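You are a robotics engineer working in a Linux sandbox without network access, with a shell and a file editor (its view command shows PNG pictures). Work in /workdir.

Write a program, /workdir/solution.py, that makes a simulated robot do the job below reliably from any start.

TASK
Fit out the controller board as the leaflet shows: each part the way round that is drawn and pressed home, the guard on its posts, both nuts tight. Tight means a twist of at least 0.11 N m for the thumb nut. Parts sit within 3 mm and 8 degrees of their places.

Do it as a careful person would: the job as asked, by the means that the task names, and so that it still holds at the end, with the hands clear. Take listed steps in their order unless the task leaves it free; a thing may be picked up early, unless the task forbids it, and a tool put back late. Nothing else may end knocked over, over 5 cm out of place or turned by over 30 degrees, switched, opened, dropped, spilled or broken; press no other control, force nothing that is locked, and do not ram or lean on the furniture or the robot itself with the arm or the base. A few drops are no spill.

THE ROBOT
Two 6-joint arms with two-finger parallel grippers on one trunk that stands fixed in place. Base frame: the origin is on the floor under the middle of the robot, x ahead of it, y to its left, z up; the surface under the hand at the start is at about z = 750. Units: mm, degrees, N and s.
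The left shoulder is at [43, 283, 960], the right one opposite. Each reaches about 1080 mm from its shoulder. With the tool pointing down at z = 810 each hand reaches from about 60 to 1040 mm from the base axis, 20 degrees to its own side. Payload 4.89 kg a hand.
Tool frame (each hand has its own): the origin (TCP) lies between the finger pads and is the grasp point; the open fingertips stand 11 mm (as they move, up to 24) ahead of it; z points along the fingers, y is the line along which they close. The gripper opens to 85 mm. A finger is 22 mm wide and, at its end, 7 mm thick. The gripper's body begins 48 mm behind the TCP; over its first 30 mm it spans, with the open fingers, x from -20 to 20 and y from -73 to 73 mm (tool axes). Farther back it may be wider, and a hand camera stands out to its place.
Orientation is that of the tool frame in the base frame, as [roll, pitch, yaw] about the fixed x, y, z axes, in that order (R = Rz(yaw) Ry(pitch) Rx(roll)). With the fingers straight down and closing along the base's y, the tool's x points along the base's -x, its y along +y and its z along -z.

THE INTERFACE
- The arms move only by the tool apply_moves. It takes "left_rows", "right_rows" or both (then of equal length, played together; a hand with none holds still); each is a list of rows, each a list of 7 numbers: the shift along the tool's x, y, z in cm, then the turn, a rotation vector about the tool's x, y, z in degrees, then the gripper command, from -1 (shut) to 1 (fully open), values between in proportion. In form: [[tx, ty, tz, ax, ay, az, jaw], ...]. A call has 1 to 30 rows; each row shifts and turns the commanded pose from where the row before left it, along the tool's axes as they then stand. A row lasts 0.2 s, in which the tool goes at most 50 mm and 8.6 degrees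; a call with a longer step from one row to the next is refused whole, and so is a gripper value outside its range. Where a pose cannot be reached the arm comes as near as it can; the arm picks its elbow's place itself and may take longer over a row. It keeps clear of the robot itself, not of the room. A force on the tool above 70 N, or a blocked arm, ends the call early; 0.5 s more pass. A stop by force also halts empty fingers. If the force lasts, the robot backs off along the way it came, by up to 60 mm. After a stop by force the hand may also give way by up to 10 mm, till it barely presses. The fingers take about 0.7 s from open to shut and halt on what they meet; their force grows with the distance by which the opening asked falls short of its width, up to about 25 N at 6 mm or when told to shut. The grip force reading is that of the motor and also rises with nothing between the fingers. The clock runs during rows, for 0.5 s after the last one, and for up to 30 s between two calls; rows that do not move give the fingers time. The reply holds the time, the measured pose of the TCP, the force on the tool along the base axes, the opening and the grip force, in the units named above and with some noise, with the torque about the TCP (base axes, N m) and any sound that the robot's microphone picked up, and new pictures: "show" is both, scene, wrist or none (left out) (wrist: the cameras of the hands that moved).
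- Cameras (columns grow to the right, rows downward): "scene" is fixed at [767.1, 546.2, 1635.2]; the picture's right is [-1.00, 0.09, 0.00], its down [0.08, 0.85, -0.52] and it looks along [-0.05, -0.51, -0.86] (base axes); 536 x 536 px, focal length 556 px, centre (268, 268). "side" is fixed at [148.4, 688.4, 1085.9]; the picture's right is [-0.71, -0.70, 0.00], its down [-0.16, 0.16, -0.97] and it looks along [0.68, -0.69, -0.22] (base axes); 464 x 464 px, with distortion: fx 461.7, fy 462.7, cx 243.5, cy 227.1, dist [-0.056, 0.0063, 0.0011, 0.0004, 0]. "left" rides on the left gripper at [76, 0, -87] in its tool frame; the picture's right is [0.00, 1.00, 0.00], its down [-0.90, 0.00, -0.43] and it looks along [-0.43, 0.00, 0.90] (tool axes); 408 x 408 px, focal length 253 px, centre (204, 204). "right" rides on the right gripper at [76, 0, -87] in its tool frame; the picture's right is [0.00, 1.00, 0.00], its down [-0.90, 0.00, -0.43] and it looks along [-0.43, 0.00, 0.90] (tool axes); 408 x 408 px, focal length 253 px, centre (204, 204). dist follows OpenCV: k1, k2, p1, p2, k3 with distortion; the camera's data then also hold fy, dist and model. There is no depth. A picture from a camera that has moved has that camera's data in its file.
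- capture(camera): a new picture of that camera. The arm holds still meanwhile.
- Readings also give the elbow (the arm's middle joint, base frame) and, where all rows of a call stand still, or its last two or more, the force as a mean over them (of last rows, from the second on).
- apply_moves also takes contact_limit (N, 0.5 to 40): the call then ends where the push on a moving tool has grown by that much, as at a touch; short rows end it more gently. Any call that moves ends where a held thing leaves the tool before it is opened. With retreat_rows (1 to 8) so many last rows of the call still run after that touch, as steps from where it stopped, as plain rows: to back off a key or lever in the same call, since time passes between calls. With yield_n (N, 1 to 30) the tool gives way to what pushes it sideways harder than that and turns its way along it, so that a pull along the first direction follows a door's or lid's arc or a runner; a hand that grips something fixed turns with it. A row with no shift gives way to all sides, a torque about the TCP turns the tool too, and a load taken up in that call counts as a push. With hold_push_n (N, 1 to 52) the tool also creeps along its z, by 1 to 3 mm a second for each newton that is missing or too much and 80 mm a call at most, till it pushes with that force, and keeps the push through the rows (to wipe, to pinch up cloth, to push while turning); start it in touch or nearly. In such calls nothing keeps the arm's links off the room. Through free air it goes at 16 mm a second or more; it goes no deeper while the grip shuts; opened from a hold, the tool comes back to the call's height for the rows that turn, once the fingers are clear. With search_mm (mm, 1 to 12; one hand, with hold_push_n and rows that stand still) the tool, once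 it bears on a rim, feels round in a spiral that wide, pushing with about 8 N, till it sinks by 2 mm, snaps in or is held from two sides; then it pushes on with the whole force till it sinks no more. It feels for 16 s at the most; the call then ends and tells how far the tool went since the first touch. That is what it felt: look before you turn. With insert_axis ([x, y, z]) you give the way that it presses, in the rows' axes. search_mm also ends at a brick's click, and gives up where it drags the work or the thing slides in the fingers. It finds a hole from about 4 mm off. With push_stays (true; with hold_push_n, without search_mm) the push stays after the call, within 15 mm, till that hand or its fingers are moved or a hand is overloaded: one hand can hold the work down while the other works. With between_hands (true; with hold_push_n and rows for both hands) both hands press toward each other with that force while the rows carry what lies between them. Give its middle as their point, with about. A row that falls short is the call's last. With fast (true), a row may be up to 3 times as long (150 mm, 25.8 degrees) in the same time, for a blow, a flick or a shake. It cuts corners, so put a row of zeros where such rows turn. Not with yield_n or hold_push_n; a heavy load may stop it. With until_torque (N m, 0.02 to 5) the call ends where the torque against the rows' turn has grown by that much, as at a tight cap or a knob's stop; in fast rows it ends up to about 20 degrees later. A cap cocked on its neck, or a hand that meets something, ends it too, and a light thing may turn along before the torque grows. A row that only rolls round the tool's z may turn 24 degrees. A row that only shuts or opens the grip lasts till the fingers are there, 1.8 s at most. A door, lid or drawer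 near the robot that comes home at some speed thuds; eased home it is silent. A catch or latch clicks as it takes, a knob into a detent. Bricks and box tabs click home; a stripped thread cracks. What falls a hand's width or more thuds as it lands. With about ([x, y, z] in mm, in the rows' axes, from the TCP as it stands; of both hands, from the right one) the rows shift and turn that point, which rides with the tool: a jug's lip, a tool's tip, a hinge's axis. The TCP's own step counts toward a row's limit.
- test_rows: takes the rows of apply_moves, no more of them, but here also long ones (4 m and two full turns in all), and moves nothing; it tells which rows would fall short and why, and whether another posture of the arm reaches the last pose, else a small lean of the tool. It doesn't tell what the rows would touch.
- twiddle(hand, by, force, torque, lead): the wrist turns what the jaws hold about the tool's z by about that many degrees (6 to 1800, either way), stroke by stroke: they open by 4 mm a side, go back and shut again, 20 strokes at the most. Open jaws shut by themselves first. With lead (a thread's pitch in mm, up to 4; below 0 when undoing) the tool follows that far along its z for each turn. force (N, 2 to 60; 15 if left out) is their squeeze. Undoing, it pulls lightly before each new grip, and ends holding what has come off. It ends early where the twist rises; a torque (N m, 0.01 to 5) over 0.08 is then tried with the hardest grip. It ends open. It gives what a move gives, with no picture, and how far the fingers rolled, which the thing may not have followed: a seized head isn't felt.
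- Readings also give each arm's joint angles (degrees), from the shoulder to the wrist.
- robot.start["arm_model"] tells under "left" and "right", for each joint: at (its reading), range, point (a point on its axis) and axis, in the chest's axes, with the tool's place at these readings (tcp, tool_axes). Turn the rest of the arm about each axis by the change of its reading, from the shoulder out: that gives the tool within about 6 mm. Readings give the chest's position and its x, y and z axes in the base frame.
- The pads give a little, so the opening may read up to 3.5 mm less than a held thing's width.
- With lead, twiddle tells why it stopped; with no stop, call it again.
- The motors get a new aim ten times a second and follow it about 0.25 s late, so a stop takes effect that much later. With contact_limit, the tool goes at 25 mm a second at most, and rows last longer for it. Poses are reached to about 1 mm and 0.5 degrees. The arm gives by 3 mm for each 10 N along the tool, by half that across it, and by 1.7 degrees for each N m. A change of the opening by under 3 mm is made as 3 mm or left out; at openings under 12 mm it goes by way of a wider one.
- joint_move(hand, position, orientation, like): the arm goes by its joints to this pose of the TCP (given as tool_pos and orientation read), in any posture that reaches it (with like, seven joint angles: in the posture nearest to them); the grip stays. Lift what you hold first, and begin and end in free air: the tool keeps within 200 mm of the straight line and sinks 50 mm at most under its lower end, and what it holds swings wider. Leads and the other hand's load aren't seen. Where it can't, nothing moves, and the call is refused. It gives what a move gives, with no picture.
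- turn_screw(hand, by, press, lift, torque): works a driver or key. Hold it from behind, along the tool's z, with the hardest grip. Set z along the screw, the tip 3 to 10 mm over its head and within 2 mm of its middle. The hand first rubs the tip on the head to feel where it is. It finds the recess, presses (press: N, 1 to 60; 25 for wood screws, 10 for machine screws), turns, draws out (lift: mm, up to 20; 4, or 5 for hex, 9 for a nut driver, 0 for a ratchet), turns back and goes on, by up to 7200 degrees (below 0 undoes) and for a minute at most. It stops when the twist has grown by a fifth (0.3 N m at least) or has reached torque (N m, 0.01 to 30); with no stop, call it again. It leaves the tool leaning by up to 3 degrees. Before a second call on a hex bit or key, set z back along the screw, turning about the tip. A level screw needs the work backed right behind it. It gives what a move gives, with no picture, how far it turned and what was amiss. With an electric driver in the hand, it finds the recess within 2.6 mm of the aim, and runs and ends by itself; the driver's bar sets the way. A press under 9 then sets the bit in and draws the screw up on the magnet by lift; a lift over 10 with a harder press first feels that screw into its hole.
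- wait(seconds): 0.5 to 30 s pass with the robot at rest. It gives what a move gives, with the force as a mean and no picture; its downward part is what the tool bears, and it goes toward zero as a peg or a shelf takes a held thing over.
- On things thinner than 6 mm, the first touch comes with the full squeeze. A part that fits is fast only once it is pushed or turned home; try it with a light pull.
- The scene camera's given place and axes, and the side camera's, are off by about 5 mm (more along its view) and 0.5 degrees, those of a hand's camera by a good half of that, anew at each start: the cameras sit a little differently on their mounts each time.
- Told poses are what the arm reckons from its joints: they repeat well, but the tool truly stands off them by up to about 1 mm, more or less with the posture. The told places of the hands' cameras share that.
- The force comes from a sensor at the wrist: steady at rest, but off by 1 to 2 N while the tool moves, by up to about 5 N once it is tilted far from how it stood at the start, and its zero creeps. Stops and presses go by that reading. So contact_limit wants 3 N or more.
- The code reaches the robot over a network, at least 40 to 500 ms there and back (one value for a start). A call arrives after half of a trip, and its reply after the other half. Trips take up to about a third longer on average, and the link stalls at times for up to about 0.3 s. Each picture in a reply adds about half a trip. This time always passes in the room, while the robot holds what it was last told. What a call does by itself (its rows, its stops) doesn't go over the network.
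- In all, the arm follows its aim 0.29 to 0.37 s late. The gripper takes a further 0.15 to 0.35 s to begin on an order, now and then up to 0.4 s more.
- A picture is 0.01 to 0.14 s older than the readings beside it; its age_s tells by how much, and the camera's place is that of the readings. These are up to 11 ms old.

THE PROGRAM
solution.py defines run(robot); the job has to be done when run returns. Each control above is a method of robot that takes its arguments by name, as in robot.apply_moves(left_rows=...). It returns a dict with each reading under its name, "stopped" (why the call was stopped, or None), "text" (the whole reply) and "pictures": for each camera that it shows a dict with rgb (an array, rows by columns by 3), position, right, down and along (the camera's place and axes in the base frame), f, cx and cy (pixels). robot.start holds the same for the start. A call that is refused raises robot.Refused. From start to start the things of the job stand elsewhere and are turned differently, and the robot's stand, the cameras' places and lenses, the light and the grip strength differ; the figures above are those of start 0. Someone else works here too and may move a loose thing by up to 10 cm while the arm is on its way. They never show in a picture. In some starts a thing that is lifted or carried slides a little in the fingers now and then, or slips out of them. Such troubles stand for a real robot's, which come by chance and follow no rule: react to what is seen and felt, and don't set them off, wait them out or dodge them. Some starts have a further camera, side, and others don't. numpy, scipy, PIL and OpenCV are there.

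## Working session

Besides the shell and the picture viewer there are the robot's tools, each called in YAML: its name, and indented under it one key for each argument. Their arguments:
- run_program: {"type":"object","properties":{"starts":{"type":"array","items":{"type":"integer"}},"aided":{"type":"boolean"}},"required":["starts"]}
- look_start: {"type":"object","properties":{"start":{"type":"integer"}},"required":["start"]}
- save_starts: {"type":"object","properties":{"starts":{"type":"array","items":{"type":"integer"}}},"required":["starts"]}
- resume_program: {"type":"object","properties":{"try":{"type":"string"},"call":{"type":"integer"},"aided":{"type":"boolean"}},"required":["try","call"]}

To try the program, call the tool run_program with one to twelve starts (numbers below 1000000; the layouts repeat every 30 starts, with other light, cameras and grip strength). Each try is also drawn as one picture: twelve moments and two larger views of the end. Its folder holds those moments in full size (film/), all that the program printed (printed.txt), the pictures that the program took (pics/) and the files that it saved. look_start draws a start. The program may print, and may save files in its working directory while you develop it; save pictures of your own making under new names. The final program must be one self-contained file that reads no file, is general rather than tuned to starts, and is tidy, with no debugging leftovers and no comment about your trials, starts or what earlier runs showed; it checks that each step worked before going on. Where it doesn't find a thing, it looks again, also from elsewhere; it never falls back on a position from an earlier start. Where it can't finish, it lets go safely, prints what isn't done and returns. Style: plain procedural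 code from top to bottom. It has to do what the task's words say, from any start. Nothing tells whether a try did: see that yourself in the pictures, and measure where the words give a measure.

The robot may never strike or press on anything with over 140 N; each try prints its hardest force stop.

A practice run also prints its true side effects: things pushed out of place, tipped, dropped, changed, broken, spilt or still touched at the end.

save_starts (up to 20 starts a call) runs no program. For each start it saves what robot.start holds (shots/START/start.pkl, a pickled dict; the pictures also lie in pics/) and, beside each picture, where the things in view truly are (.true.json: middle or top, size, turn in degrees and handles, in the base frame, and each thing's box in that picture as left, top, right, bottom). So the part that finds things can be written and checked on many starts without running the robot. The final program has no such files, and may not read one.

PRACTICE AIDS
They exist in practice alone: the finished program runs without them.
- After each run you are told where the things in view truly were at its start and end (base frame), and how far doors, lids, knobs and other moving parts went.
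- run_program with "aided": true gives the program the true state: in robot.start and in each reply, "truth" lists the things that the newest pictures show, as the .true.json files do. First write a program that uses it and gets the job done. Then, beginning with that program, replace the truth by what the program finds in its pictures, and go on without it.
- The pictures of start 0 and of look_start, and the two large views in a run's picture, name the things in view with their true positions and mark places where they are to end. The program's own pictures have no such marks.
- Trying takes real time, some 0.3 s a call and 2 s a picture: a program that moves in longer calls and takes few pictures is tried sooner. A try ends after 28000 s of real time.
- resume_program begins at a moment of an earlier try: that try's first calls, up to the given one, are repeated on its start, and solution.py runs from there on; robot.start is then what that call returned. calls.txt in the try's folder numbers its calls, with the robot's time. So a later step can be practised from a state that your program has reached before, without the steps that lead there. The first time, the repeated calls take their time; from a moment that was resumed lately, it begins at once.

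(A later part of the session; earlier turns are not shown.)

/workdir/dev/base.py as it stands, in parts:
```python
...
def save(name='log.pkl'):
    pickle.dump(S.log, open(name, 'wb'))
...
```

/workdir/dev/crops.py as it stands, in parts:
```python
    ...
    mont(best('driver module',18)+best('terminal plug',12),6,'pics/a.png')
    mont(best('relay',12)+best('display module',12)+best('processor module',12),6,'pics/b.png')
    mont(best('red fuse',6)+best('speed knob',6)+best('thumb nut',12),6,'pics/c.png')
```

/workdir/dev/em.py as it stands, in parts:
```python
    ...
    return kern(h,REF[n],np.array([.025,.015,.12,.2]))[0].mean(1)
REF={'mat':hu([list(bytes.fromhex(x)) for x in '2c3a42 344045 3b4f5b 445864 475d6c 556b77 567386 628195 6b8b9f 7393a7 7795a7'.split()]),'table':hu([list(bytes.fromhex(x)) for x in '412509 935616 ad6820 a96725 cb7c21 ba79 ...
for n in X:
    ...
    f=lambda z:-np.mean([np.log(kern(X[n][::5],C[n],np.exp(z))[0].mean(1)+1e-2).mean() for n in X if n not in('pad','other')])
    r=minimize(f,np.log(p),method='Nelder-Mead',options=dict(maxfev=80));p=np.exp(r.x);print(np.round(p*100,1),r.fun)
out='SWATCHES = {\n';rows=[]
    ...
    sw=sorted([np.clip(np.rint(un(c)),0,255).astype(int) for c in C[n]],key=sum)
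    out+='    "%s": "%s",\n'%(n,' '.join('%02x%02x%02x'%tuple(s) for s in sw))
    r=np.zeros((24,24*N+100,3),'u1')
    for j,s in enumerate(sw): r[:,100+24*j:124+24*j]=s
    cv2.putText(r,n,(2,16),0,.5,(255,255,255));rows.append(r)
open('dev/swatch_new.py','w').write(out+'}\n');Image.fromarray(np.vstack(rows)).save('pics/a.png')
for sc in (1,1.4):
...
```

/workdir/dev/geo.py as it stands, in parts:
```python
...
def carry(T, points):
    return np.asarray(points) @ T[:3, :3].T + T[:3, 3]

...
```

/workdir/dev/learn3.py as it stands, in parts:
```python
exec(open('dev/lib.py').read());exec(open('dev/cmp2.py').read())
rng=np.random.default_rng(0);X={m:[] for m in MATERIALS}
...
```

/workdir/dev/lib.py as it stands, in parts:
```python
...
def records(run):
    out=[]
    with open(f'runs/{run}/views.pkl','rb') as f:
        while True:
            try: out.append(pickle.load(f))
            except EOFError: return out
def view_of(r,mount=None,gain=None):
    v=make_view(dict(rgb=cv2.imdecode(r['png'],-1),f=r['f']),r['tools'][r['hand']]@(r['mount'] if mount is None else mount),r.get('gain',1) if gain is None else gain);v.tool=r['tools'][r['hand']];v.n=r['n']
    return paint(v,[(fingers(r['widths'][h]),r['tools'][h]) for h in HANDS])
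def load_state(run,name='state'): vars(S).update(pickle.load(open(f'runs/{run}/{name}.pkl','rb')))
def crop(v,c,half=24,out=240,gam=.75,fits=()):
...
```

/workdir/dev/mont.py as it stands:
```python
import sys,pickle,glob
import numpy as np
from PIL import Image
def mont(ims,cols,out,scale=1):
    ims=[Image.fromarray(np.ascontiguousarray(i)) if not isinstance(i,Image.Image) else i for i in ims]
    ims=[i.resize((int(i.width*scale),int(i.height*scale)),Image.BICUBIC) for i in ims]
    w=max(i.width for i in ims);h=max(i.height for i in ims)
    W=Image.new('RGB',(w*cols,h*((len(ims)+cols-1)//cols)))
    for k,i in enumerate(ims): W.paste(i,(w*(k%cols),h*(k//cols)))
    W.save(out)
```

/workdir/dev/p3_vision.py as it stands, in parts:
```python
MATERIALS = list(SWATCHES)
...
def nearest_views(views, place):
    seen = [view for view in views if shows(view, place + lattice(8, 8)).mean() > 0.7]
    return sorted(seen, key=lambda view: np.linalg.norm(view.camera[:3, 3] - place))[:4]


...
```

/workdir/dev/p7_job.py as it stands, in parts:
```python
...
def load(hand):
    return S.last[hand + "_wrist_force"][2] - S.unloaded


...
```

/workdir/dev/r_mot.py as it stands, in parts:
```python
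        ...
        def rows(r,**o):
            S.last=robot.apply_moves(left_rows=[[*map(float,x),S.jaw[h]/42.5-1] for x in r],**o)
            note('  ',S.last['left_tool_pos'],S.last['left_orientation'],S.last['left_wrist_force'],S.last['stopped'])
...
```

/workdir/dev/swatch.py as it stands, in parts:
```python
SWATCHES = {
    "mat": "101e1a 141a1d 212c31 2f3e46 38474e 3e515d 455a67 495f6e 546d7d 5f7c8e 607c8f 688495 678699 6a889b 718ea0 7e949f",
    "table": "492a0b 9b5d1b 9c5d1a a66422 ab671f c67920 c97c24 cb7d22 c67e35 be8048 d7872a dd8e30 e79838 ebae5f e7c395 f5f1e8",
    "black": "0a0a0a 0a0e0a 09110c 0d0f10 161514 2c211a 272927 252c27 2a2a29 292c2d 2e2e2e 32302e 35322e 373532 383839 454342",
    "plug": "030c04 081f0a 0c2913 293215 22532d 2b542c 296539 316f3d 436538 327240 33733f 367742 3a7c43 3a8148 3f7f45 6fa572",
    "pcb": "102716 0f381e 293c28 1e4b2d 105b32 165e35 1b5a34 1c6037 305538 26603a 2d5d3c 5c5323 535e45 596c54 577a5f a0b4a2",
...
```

```bash
cd /workdir; export OMP_NUM_THREADS=1; cp dev/swatch.py dev/swatch_old.py; cat > dev/em3.py <<'E'
exec(open('dev/lib.py').read())
A=[pickle.load(open('dev/pix3_%d.pkl'%i,'rb')) for i in (0,1)];rng=np.random.default_rng(0)
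def hu(rgb):
    c=np.log(np.maximum(np.asarray(rgb,float)+14,5));return np.stack([(c[...,0]-c[...,1])*1.,(c[...,0]+c[...,1]-2*c[...,2])/3**.5,c.mean(-1)],-1)
def un(h):
    g=h[2]-h[0]/2+h[1]*3**.5/6;return np.exp([g+h[0],g,g+h[0]/2-h[1]*3**.5/2])-14
def pick(x,n): return x[rng.choice(len(x),n)]
X={n:hu(pick(np.vstack([a[n] for a in A]),9000)) for n in A[0]}
def kern(h,c,p):
    r=np.hypot(c[:,0],c[:,1])+1e-6;u=c[:,:2]/r[:,None];d=h[:,None]-c
    st,sr=p[0]+p[1]*r,p[0]+p[2]*r
    q=((d[...,:2]*u).sum(2)/sr)**2+((d[...,0]*u[:,1]-d[...,1]*u[:,0])/st)**2+(d[...,2]/p[3])**2
    return (1+q/4)**-3.5/(st*sr*p[3]),q
from scipy.cluster.vq import kmeans2
from scipy.optimize import minimize
N=20;C={}
REF={'mat':hu([list(bytes.fromhex(x)) for x in '2c3a42 344045 3b4f5b 445864 475d6c 556b77 567386 628195 6b8b9f 7393a7 7795a7'.split()]),'table':hu([list(bytes.fromhex(x)) for x in '412509 935616 ad6820 a96725 cb7c21 ba793d d68420 e59433 f0ad4f'.split()])}
def dens(h,n): return kern(h,REF[n],np.array([.025,.015,.12,.2]))[0].mean(1)
for n in X:
    if n=='mat': X[n]=X[n][X[n][:,0]<0.02]
    elif n=='table': X[n]=X[n][X[n][:,0]>-0.02]
    elif n not in('pins','bore'):
        X[n]=X[n][dens(X[n],'mat')<60]
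        if n not in('orange','brass'): X[n]=X[n][dens(X[n],'table')<3]
    print(n,len(X[n]),end='; ')
    C[n]=kmeans2(X[n]/(.05,.05,.12),N,minit='++',seed=1,iter=5)[0]*(.05,.05,.12)
p=np.array([.022,.016,.13,.2])
for n in X:
    for _ in range(12):
        k,q=kern(X[n],C[n],p);w=k/(k.sum(1,keepdims=True)+1e-3)/(1+q/4)**.5;C[n]=(w.T@X[n])/w.sum(0)[:,None]
f=lambda z:-np.mean([np.log(kern(X[n][::5],C[n],np.exp(z))[0].mean(1)+1e-2).mean() for n in X])
r=minimize(f,np.log(p),method='Nelder-Mead',options=dict(maxfev=80));print(np.round(np.exp(r.x)*100,1),r.fun)
out='SWATCHES = {\n';rows=[]
for n in MATERIALS:
    sw=sorted([np.clip(np.rint(un(c)),0,255).astype(int) for c in C[n]],key=sum) if n in C else [list(bytes.fromhex(x)) for x in SWATCHES[n].split()]
    out+='    "%s": "%s",\n'%(n,' '.join('%02x%02x%02x'%tuple(s) for s in sw))
    r=np.zeros((24,24*N+100,3),'u1')
    for j,s in enumerate(sw): r[:,100+24*j:124+24*j]=s
    cv2.putText(r,n,(2,16),0,.5,(255,255,255));rows.append(r)
open('dev/swatch_new.py','w').write(out+'}\n');Image.fromarray(np.vstack(rows)).save('pics/b.png')
E
python dev/em3.py; python - <<'E'
exec(open('dev/lib.py').read())
ims=[]
for run,loc in (('014_start47',(-111,242,6)),('014_start54',(51,260,6)),('014_start54',(33,-148,6)),('014_start55',(42,-175,20)),('014_start57',(-126,-274,7)),('014_start57',(-111,39,6)),('015_start31',(-123,-247,8)),('015_start35',(-124,279,5)),('015_start35',(-115,-71,6)),('015_start44',(-125,80,4))):
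    load_state(run);R=[r for r in records(run) if r['tag']=='survey'][:10];V=[view_of(r) for r in R]
    c=carry(R[0]['K'],loc);n=nearest_views(V,c)[:3]
    col=[crop(v,c,28,160) for v in n]
    while len(col)<3: col.append(np.zeros((160,160,3),'u1'))
    ims.append(np.vstack(col))
mont(ims,10,'pics/a.png')
E
```

```text
mat 8923; table 8905; black 8961; plug 8999; pcb 8977; purple 8989; navy 9000; red 8995; blue 8931; orange 8983; yellow 8194; brass 9000; post 8896; metal 8667; white 8974; wood 8442; pins 9000; bore 9000; [ 1.6  1.   9.7 14.2] -4.250786449368001
```

View /workdir/pics/a.png

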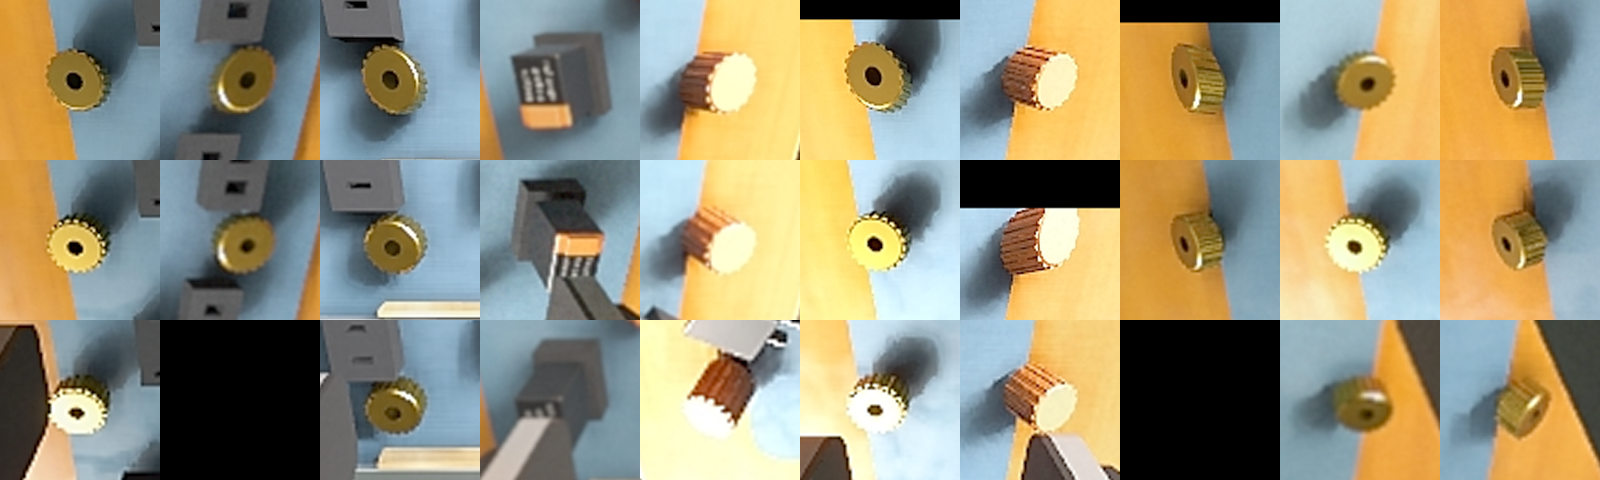

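View /workdir/pics/b.png

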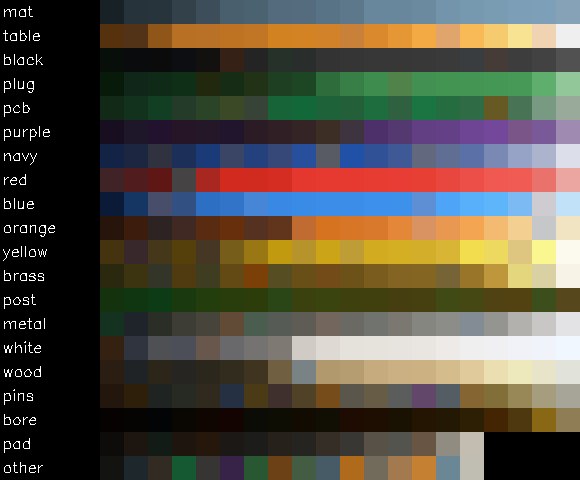

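```bash
cd /workdir; ls dev; wc -l dev/*.py; cat dev/build.sh; ls -d */ | head -50
```

```text
avg.py
ba.py
base.py
boot.py
build.sh
bv.py
cal.py
cmp.py
cmp2.py
collect.py
crops.py
det.py
em.py
em3.py
fitkit.py
fitparts.py
fv.py
geo.py
hooks.py
kit0.py
km.py
learn.py
learn2.py
learn3.py
lib.py
mont.py
mounts007.pkl
mounts007_old.pkl
ortho.py
p2_models.py
p3_vision.py
p4_motion.py
p5_find.py
p6_plan.py
p7_job.py
pix.pkl
pix2.pkl
pix3_0.pkl
pix3_1.pkl
pl.py
pl2.py
poses007.pkl
r_data.py
r_full.py
r_mot.py
r_survey.py
r_test.py
sim.py
sv.py
swatch.py
swatch_new.py
swatch_old.py
t1.py
t2.py
t3.py
undef.py
vis0.py
wb.py
    25 dev/avg.py
    35 dev/ba.py
    71 dev/base.py
    20 dev/boot.py
    14 dev/bv.py
    10 dev/cal.py
    15 dev/cmp.py
    14 dev/cmp2.py
    34 dev/collect.py
    28 dev/crops.py
     8 dev/det.py
    46 dev/em.py
    40 dev/em3.py
    52 dev/fitkit.py
    38 dev/fitparts.py
    18 dev/fv.py
   143 dev/geo.py
    45 dev/hooks.py
    14 dev/kit0.py
    16 dev/km.py
    18 dev/learn.py
    18 dev/learn2.py
    27 dev/learn3.py
    28 dev/lib.py
    10 dev/mont.py
    29 dev/ortho.py
    72 dev/p2_models.py
   517 dev/p3_vision.py
   190 dev/p4_motion.py
   132 dev/p5_find.py
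   264 dev/p6_plan.py
   415 dev/p7_job.py
    21 dev/pl.py
    18 dev/pl2.py
    17 dev/r_data.py
    23 dev/r_full.py
    31 dev/r_mot.py
    12 dev/r_survey.py
    21 dev/r_test.py
    86 dev/sim.py
    13 dev/sv.py
    22 dev/swatch.py
    22 dev/swatch_new.py
    22 dev/swatch_old.py
     9 dev/t1.py
    10 dev/t2.py
    14 dev/t3.py
    21 dev/undef.py
   165 dev/vis0.py
    13 dev/wb.py
  2946 total
cd /workdir/dev; for f in geo swatch p2_models p3_vision p4_motion p5_find p6_plan p7_job "$@"; do [ -f $f.py ] && { cat $f.py; echo; echo; }; done > ../solution.py
dev/
pics/
runs/
shots/
start0/
```

```bash
cd /workdir; cat dev/geo.py dev/swatch.py dev/p2_models.py
```

```text
import functools, math, time, pickle
from types import SimpleNamespace
import cv2
import numpy as np
from scipy.spatial.transform import Rotation

HANDS = ("left", "right")
SIDE = {"left": 1, "right": -1}
OTHER = {"left": "right", "right": "left"}
EX, EY, EZ = np.eye(3)
DOWN = np.diag([-1.0, 1.0, -1.0])
S = SimpleNamespace()

def unit(v):
    v = np.asarray(v, float)
    return v / math.sqrt(v @ v)

def cross(a, b):
    return np.array([a[1] * b[2] - a[2] * b[1], a[2] * b[0] - a[0] * b[2], a[0] * b[1] - a[1] * b[0]])

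def spin(vector):
    return cv2.Rodrigues(np.asarray(vector, float))[0]

def turn(axis, degrees):
    return spin(unit(axis) * np.radians(degrees))

def rotvec(R):
    return Rotation.from_matrix(R).as_rotvec()

def angle(a, b):
    return np.degrees(np.arccos(np.clip(unit(a) @ unit(b), -1, 1)))

def axes(z, x):
    z = unit(z)
    x = unit(x - z * (np.asarray(x) @ z))
    return np.array([x, cross(z, x), z]).T

def pose(p=(0, 0, 0), R=np.eye(3)):
    T = np.eye(4)
    T[:3, :3], T[:3, 3] = R, p
    return T

def inv(T):
    return pose(-T[:3, :3].T @ T[:3, 3], T[:3, :3].T)

def carry(T, points):
    return np.asarray(points) @ T[:3, :3].T + T[:3, 3]

def shifted(T, d):
    return pose(T[:3, 3] + d, T[:3, :3])

def joints(hand, T):
    mirror = np.array([1.0, SIDE[hand], 1.0])
    z, x = T[:3, 2] * mirror, T[:3, 0] * mirror
    wrist = T[:3, 3] * mirror - 242 * z - (60, 420, 960)
    radius = np.hypot(wrist[0], wrist[1])
    if radius < 250:
        return None
    yaw = np.arctan2(wrist[1], wrist[0]) + np.arcsin(134 / radius)
    out = np.array([np.cos(yaw), np.sin(yaw), 0])
    across = np.array([-out[1], out[0], 0])
    link = np.array([-z[2] * across[1], z[2] * across[0], z[0] * across[1] - z[1] * across[0]])
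    sine = np.linalg.norm(link)
    if sine < 1e-3:
        return None
    link /= sine
    fore = wrist - 100 * link
    u, v = fore @ out, fore[2]
    bend = (u * u + v * v - 425**2 - 392**2) / (2 * 425 * 392)
    if abs(bend) >= 1 or v < -90:
        return None
    elbow = np.arccos(bend)
    shoulder = np.arctan2(u, v) - np.arctan2(392 * np.sin(elbow), 425 + 392 * bend)
    pitch = (np.degrees(shoulder + elbow - np.arctan2(-link[2], link @ out)) + 76) % 360 - 76
    roll = np.arctan2(cross(link, x) @ z, -link @ x)
    q = np.degrees([-yaw, shoulder, elbow, 0, np.arctan2(sine, -z @ across), roll])
    q[3] = pitch
    return q

def reachable(hand, T, elbow=14, roll=169):
    q = joints(hand, T)
    return q is not None and q[2] > elbow and q[1] < 105 and -55 < q[3] < 255 and 18 < q[4] < 162 and abs(q[5]) < roll

def tip(width):
    return np.sqrt(57.15**2 - (width / 2 - 5.5) ** 2) - 33.0

def blocks(spans, T=np.eye(4)):
    """Boxes given as (x0, x1, y0, y1, z0, z1) in the frame T, as rows of middle, half size and axes."""
    s = np.array(spans, float).reshape(-1, 3, 2)
    return np.hstack([carry(T, s.mean(2)), np.abs(s[:, :, 1] - s[:, :, 0]) / 2, np.tile(T[:3, :3].ravel(), (len(s), 1))])

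def spread(boxes, poses):
    """The boxes, given in a frame, at each of these poses of the frame: poses x boxes x 15."""
    R, p = poses[:, None, :3, :3], poses[:, None, :3, 3]
    middles = (R @ boxes[:, :3, None])[..., 0] + p
    turns = (R @ boxes[:, 6:].reshape(-1, 3, 3)).reshape(len(poses), -1, 9)
    return np.concatenate([middles, np.broadcast_to(boxes[:, 3:6], middles.shape), turns], 2)


def hand_spans(width, narrow=None):
    t, w = tip(width), width / 2
    n = w if narrow is None else narrow / 2
    lead = max(t, tip(2 * n))
    spans = []
    for s in (1, -1):
        spans += [(-11, 11, s * n, s * (w + 7), t - 37, lead), (-8, 8, s * (n + 6), s * (w + 13), t - 42, lead - 6),
                  (-19, 19, s * n, s * (w + 32), t - 58, lead - 37)]
    reach = min(w + 55, 76)
    return spans + [(-20, 20, -reach, reach, -100, max(t - 58, -48)), (-42, 42, -44, 44, -290, -100),
                    (38, 100, -24, 24, -128, -83), (-59, -35, -24, 24, -123, -83)]

def gaps(A, B, far=25.0):
    """Lower bounds of the distances between all boxes of A and all of B (below 0: they overlap)."""
    d = B[None, :, :3] - A[:, None, :3]
    RA, RB = A[:, 6:].reshape(-1, 3, 3), B[:, 6:].reshape(-1, 3, 3)
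    ea, eb = np.einsum("nij,nj->ni", np.abs(RA), A[:, 3:6]), np.einsum("nij,nj->ni", np.abs(RB), B[:, 3:6])
    out = (np.abs(d) - ea[:, None] - eb[None]).max(2)
    i, j = np.nonzero(out < far)
    if len(i):
        a, b = RA[i].transpose(0, 2, 1), RB[j].transpose(0, 2, 1)
        mixed = np.cross(a[:, :, None], b[:, None]).reshape(-1, 9, 3)
        size = np.linalg.norm(mixed, axis=2, keepdims=True)
        tests = np.concatenate([a, b, np.where(size > 1e-3, mixed / np.maximum(size, 1e-3), a[:, :1])], 1)
        reach = (np.abs(tests @ RA[i]) * A[i, None, 3:6]).sum(2) + (np.abs(tests @ RB[j]) * B[j, None, 3:6]).sum(2)
        out[i, j] = np.maximum(out[i, j], (np.abs(tests @ d[i, j][:, :, None])[:, :, 0] - reach).max(1))
    return out

def line(hand, A, B, step=45.0, swing=8.0):
    """Poses from A (left out) to B: straight, with the wrist rolling the way that its range allows."""
    qa, qb = joints(hand, A), joints(hand, B)
    tilt = angle(A[:3, 2], B[:3, 2])
    pivot = np.cross(A[:3, 2], B[:3, 2])
    pivot = unit(pivot) if tilt > 1e-3 else EZ
    twist = np.degrees(rotvec((turn(pivot, tilt) @ A[:3, :3]).T @ B[:3, :3])[2])
    if qa is not None and qb is not None:
        wanted = -SIDE[hand] * (qb[5] - qa[5])
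        twist += 360 * round((wanted - twist) / 360)
    count = max(1, int(np.ceil(max(np.linalg.norm(B[:3, 3] - A[:3, 3]) / step, np.hypot(tilt, twist) / swing))))
    return [pose(A[:3, 3] + (B[:3, 3] - A[:3, 3]) * f, turn(pivot, tilt * f) @ A[:3, :3] @ turn(EZ, twist * f))
            for f in np.arange(1, count + 1) / count]

def read_pose(reply, hand):
    return pose(reply[hand + "_tool_pos"], Rotation.from_euler("xyz", reply[hand + "_orientation"], degrees=True).as_matrix())
SWATCHES = {
    "mat": "101e1a 141a1d 212c31 2f3e46 38474e 3e515d 455a67 495f6e 546d7d 5f7c8e 607c8f 688495 678699 6a889b 718ea0 7e949f",
    "table": "492a0b 9b5d1b 9c5d1a a66422 ab671f c67920 c97c24 cb7d22 c67e35 be8048 d7872a dd8e30 e79838 ebae5f e7c395 f5f1e8",
    "black": "0a0a0a 0a0e0a 09110c 0d0f10 161514 2c211a 272927 252c27 2a2a29 292c2d 2e2e2e 32302e 35322e 373532 383839 454342",
    "plug": "030c04 081f0a 0c2913 293215 22532d 2b542c 296539 316f3d 436538 327240 33733f 367742 3a7c43 3a8148 3f7f45 6fa572",
    "pcb": "102716 0f381e 293c28 1e4b2d 105b32 165e35 1b5a34 1c6037 305538 26603a 2d5d3c 5c5323 535e45 596c54 577a5f a0b4a2",
    "purple": "170d1a 1a0f24 251714 241820 2d2330 3f2a49 3f3252 43285b 443c48 5b4848 553b70 6a4d6f 653c86 6a4286 6f5784 9a89a3",
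    "navy": "0e1527 21252f 182a4f 24355e 123673 1b3972 213a6d 313e62 27427a 314575 3b4d79 4e5261 546285 737e9d 979cad d6d4d3",
    "red": "2e1314 480f0e 432a2a 6b2b28 ad2e10 c72f25 dc2d20 dc3125 dd3327 dd352a dc3a30 dd453c e36b61 ec9f97 e9c1ba ebe1dd",
    "blue": "1f1616 112039 102847 262c3f 183d6d 406aa8 2d70c4 2c71c6 3178ce 337dd5 3c7dce 3785de 3a89e1 5290db 6a93d2 acc1e0",
    "orange": "3b1d0c 33221b 442616 5b2b0e 984912 9c552a d8711a d47428 cf732f ed8f39 ee933e ed9441 eb9950 eaa66c e5b58f e8e6dd",
    "yellow": "4a370b 49370e 50401d 503e2a 91741f a08011 a7840b a18116 ac8807 a18119 aa891f b08f1f bc9a28 c3a236 dccb71 ece8dc",
    "brass": "0b2e06 23350b 342d0c 313114 313323 503d11 67400d 5e4715 624b17 644d18 68562a 785b1e 8b6a25 ba963e ded390 f2f1e6",
    "post": "0d2d08 10350f 0e3915 1c360c 223509 1a390f 21370c 2f340a 2e390c 35350b 38340c 393e11 443910 374617 534822 464a3b",
    "metal": "1a2023 16341f 2a2c25 3f474a 524739 455547 534e45 585953 916030 646560 676d6d 787368 757570 909494 a19d95 d4d4d1",
    "white": "2c2d33 464542 5b5244 5a554d 626667 918e86 dbd3c1 ddd6c6 e6e4dc eae8e0 ebeae3 edede8 eaeeee edefee edefee eeefed",
    "wood": "181b1b 201e16 231e14 312819 352b17 362e1f 3f3421 645337 726448 927b56 7d8380 b69c6e c3a979 c6ac7c d5c090 d8cfaa",
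    "pins": "1e160f 2e1d09 2c291d 433210 2f3535 45381f 4c3d2e 5c471d 473649 714615 4f493f 7e5628 766030 77653d 897c5d 7c7a74",
    "bore": "040403 070401 0b0400 130400 0c0a03 0f0b01 120901 0d0d05 150d01 1b1302 261102 2c1d04 3d2704 614815 927b45 b9b096",
    "pad": "0e0c0b 1c1510 121b15 1e150f 25170c 1c1815 1c1c1a 27211c 262420 352e26 393734 585148 54544f 695543 908c81 c2bdb0",
    "other": "131312 1e272b 322b23 145931 363533 372347 285732 6d4116 445b44 475b66 af6a1c 726a5b a37950 c68032 6b8695 c0bdb2",
}
def box(x, y, dx, dy, z0, z1, *kind):
    return (x - dx / 2, x + dx / 2, y - dy / 2, y + dy / 2, z0, z1, *kind)


def pair(x, y, *rest):
    return [box(x, y, *rest), box(-x, -y, *rest)]


MAT_HEIGHT, SEAT, SHOULDER = 754, 21.6, 43.8
AREA = (-190, 125, -390, 410)
SYMMETRIC, ROUND = ("plug", "red fuse", "blue fuse", "guard"), ("knob", "nut")
PARTS = {
    "driver": [box(0, 0, 20.8, 15.6, 2.4, 4, "purple"), box(3, 0, 13, 10.2, 4, 17, "metal"), box(-7.7, 0, 4.9, 5.9, 4, 8, "yellow"),
               *pair(0, 6.35, 20, 2.4, 0, 2.4, "black"), *pair(0, 6.35, 18.8, 1, -6, 0, "pins")],
    "display": [box(0, 0, 27.8, 27.8, 2.4, 4, "pcb"), box(2.1, 0, 21, 19.7, 4, 8.4, "black"), box(10.4, 0, 4.4, 19.7, 8.3, 8.5, "yellow"),
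                *pair(0, 12, 10, 2.4, 0, 2.4, "black"), *pair(0, 12, 8.6, 1, -6, 0, "pins")],
    "processor": [box(0, 0, 19, 44.8, 2.4, 4, "navy"), box(0, -5, 12.3, 18, 4, 7.8, "metal"), box(0, 18.5, 8.9, 7.9, 4, 7.8, "white"),
                  *pair(7.6, 0, 2.4, 37.8, 0, 2.4, "black"), *pair(7.6, 0, 1, 36.6, -6, 0, "pins")],
    "plug": [box(0, 0, 11.8, 19.6, 0, 15.7, "plug"), *pair(0, 5, 5.8, 3.6, -7, 0, "plug"), *pair(0, 5, 5.6, 5.6, 15.7, 16.1, "metal", "round")],
    "red fuse": [box(0, 0, 18.8, 5.3, 0, 12.1, "red"), *pair(4.7, 0, 5.3, 0.7, -6.8, 0, "metal")],
    "blue fuse": [box(0, 0, 18.8, 5.3, 0, 12.1, "blue"), *pair(4.7, 0, 5.3, 0.7, -6.8, 0, "metal")],
    "relay": [box(0, 0, 15.2, 22.4, 0, 24.6, "black"), box(0, 7.9, 15, 6.4, 24.6, 24.7, "orange"), box(0, 7.8, 10, 6, 24.7, 26.9, "orange"),
              box(0, 6, 6.2, 0.9, -8, 0, "metal"), box(0, -6, 4.6, 0.9, -8, 0, "metal")],
    "knob": [box(0, 0, 19.4, 19.4, 0.5, 15.5, "orange", "round"), box(0, 0, 6, 6, 0.3, 1, "bore", "round")],
    "nut": [box(0, 0, 19, 19, 3.3, 11.8, "brass", "round"), box(0, 0, 10, 10, 0, 3.3, "brass", "round"), box(0, 0, 5.5, 5.5, 11, 12, "bore", "round")],
    "guard": [box(0, 0, 30, 166, 0, 4, "white"), *pair(0, 72, 5.7, 5.7, 3, 4.05, "other", "round"), box(0, 0, 12, 15, 3, 4.05, "other"),
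              *pair(0, 40, 12, 15, 3, 4.05, "other")],
}
# Which of its directions can point up when a part rests on a flat surface.
UPS = dict.fromkeys(PARTS, [EZ, -EZ, EX, -EX, EY, -EY])
UPS.update(driver=[EZ, -EZ, (-1, 0, 0.1), (1, 0, -0.58), (0, 1, -0.23), (0, -1, -0.23)], knob=[EZ, -EZ], nut=[EZ, -EZ], guard=[EZ],
           display=[EZ, -EZ, (0.65, 0, 1), (-0.65, 0, 1), (0, 1, 0.25), (0, -1, 0.25)])
SOCKETS = {"driver": [(6, 68), (6, 28), (6, -12)], "display": [(-40, 12)], "processor": [(-40, 72)], "plug": [(50, 68), (50, 28), (50, -12)],
           "red fuse": [(-40, -28)], "blue fuse": [(-40, -55)], "relay": [(46, -86), (5, -86)]}
SOCKET_SIZE = {"driver": (25.2, 19.8), "display": (16.1, 30.7), "processor": (22.1, 43.2), "plug": (14.4, 22.4), "red fuse": (22.1, 9.3),
               "blue fuse": (22.1, 9.3), "relay": (17.3, 25.1)}
HOLDERS = [(44, 285, 18, 26), (44, 230, 18, 26), (44, 175, 18, 26), (-16, 285, 29, 23.7), (-16, 230, 23.7, 29), (-16, 175, 29, 23.7),
           (-78, 270, 20, 34.5), (-78, 190, 47, 26), (42, -175, 21, 29), (-18, -175, 29, 21), (-80, -175, 26, 13), (-80, -230, 26, 13)]
POSTS = [(6, 100), (6, -44)]
BOARD = [box(0, 0, 146, 236, 0, 5.2, "metal"), box(0, 0, 130, 220, 11, 12.6, "pcb"), box(-40, -92, 13, 13, 12.6, 21, "metal"),
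         box(-40, -92, 6, 6, 21, 32, "metal", "round"),
         *[box(x, y, *SOCKET_SIZE[kind], 12.6, SEAT, "plug" if kind == "plug" else "black") for kind in SOCKETS for x, y in SOCKETS[kind]],
         *[box(x, y, 9, 9, 12.6, SHOULDER, "post", "round") for x, y in POSTS], *[box(x, y, 5, 5, SHOULDER, 55, "metal", "round") for x, y in POSTS]]
BENCH = [box(132, 100, 600, 1400, -30, -4, "table"), box(-368, 100, 400, 1400, -30, -4, "pad"),
         *[box(-20, 0, *size, -4, 0, "mat") for size in ((200, 618), (193, 633), (178, 640))], *[box(*h, 0, 10.7, "black") for h in HOLDERS],
         box(40, -275, 5, 60, 0, 12, "wood"), box(-50, -275, 5, 60, 0, 12, "wood"), *pair(76, 0, 3.3, 143, 0, 8, "wood"), *pair(0, 121.3, 89, 3.3, 0, 8, "wood")]
USUAL_EVIDENCE = {"driver": 700, "display": 1100, "processor": 900, "plug": 1100, "red fuse": 700, "blue fuse": 600, "relay": 1400, "knob": 800,
                  "nut": 700, "guard": 10000}
BEYOND = [(150, 400, -700, 700, -4, 60), (105, 150, -700, -270, -4, 0)]
LEAFLET = pose([85, 0, 0], turn(EY, 19))
ORDER = ["driver"] * 3 + ["display", "processor"] + ["plug"] * 3 + ["red fuse", "blue fuse", "relay", "relay", "knob", "guard", "nut", "nut"]
# Where the fingers may pinch a part: the axis along which they close, the block between them, a cost.
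PINCHES = {
    "driver": [(1, box(3, 0, 13, 10.2, 4, 17), 0), (0, box(3, 0, 13, 10.2, 8, 17), 2), (0, box(0, 0, 20.8, 15.6, 0, 4), 0),
               (1, box(0, 0, 20.8, 15.6, 0, 4), 0)],
    "display": [(1, box(0, 0, 27.8, 27.8, 1, 4), 0), (0, box(0, 0, 27.8, 27.8, 1, 4), 1), (1, box(2.1, 0, 21, 19.7, 4, 8.4), 1)],
    "processor": [(0, box(0, 0, 19, 44.8, 1, 4), 0), (1, box(0, 0, 19, 44.8, 2, 4), 2), (0, box(0, -5, 12.3, 18, 4, 7.8), 2)],
    "plug": [(axis, box(0, 0, 12, 20, 0, 15.7), 0) for axis in (0, 1)] + [(2, box(0, 0, 6, 14, -7, 16), 4)],
    "red fuse": [(axis, box(0, 0, 19, 5.5, 0, 12.1), 0) for axis in (0, 1)] + [(2, box(0, 0, 15, 4, -7, 12.1), 4)],
    "relay": [(axis, box(0, 0, 15.5, 22.6, 0, 24.6), 0) for axis in (0, 1)],
    "knob": [(1, box(0, 0, 4, 19.6, 0.5, 15.5), 0), (0, box(0, 0, 19.6, 4, 0.5, 15.5), 0), (2, box(0, 0, 14, 14, 0, 16), 4)],
    "nut": [(1, box(0, 0, 4, 19.4, 3.3, 11.8), 0), (0, box(0, 0, 19.4, 4, 3.3, 11.8), 0), (2, box(0, 0, 8, 8, 0, 12), 4)],
    "guard": [(0, box(0, 0, 30, 30, 0, 4), 0)],
}
PINCHES["blue fuse"] = PINCHES["red fuse"]
PLACES = {kind: [(x, y, SEAT) for x, y in SOCKETS[kind]] for kind in SOCKETS}
PLACES.update(knob=[(-40, -92, 22)], guard=[(6, 28, SHOULDER)], nut=[(x, y, SHOULDER + 4) for x, y in POSTS])
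LEAD = {"driver": 6, "display": 6, "processor": 6, "plug": 7, "red fuse": 7, "blue fuse": 7, "relay": 8, "knob": 10, "guard": 12, "nut": 8.7}
CROWN = {"driver": (3, 0, 17), "display": (0, 0, 8.4), "processor": (0, 0, 7.8), "plug": (0, 0, 16), "red fuse": (0, 0, 12.1),
         "blue fuse": (0, 0, 12.1), "relay": (0, -5, 24.6), "knob": (0, 0, 15.5)}

GUARD_RESTS = [(-5, -275, 12), (-5, -294, 12), (12, 175, 10.7), (12, 230, 10.7), (12, -175, 10.7)]
```

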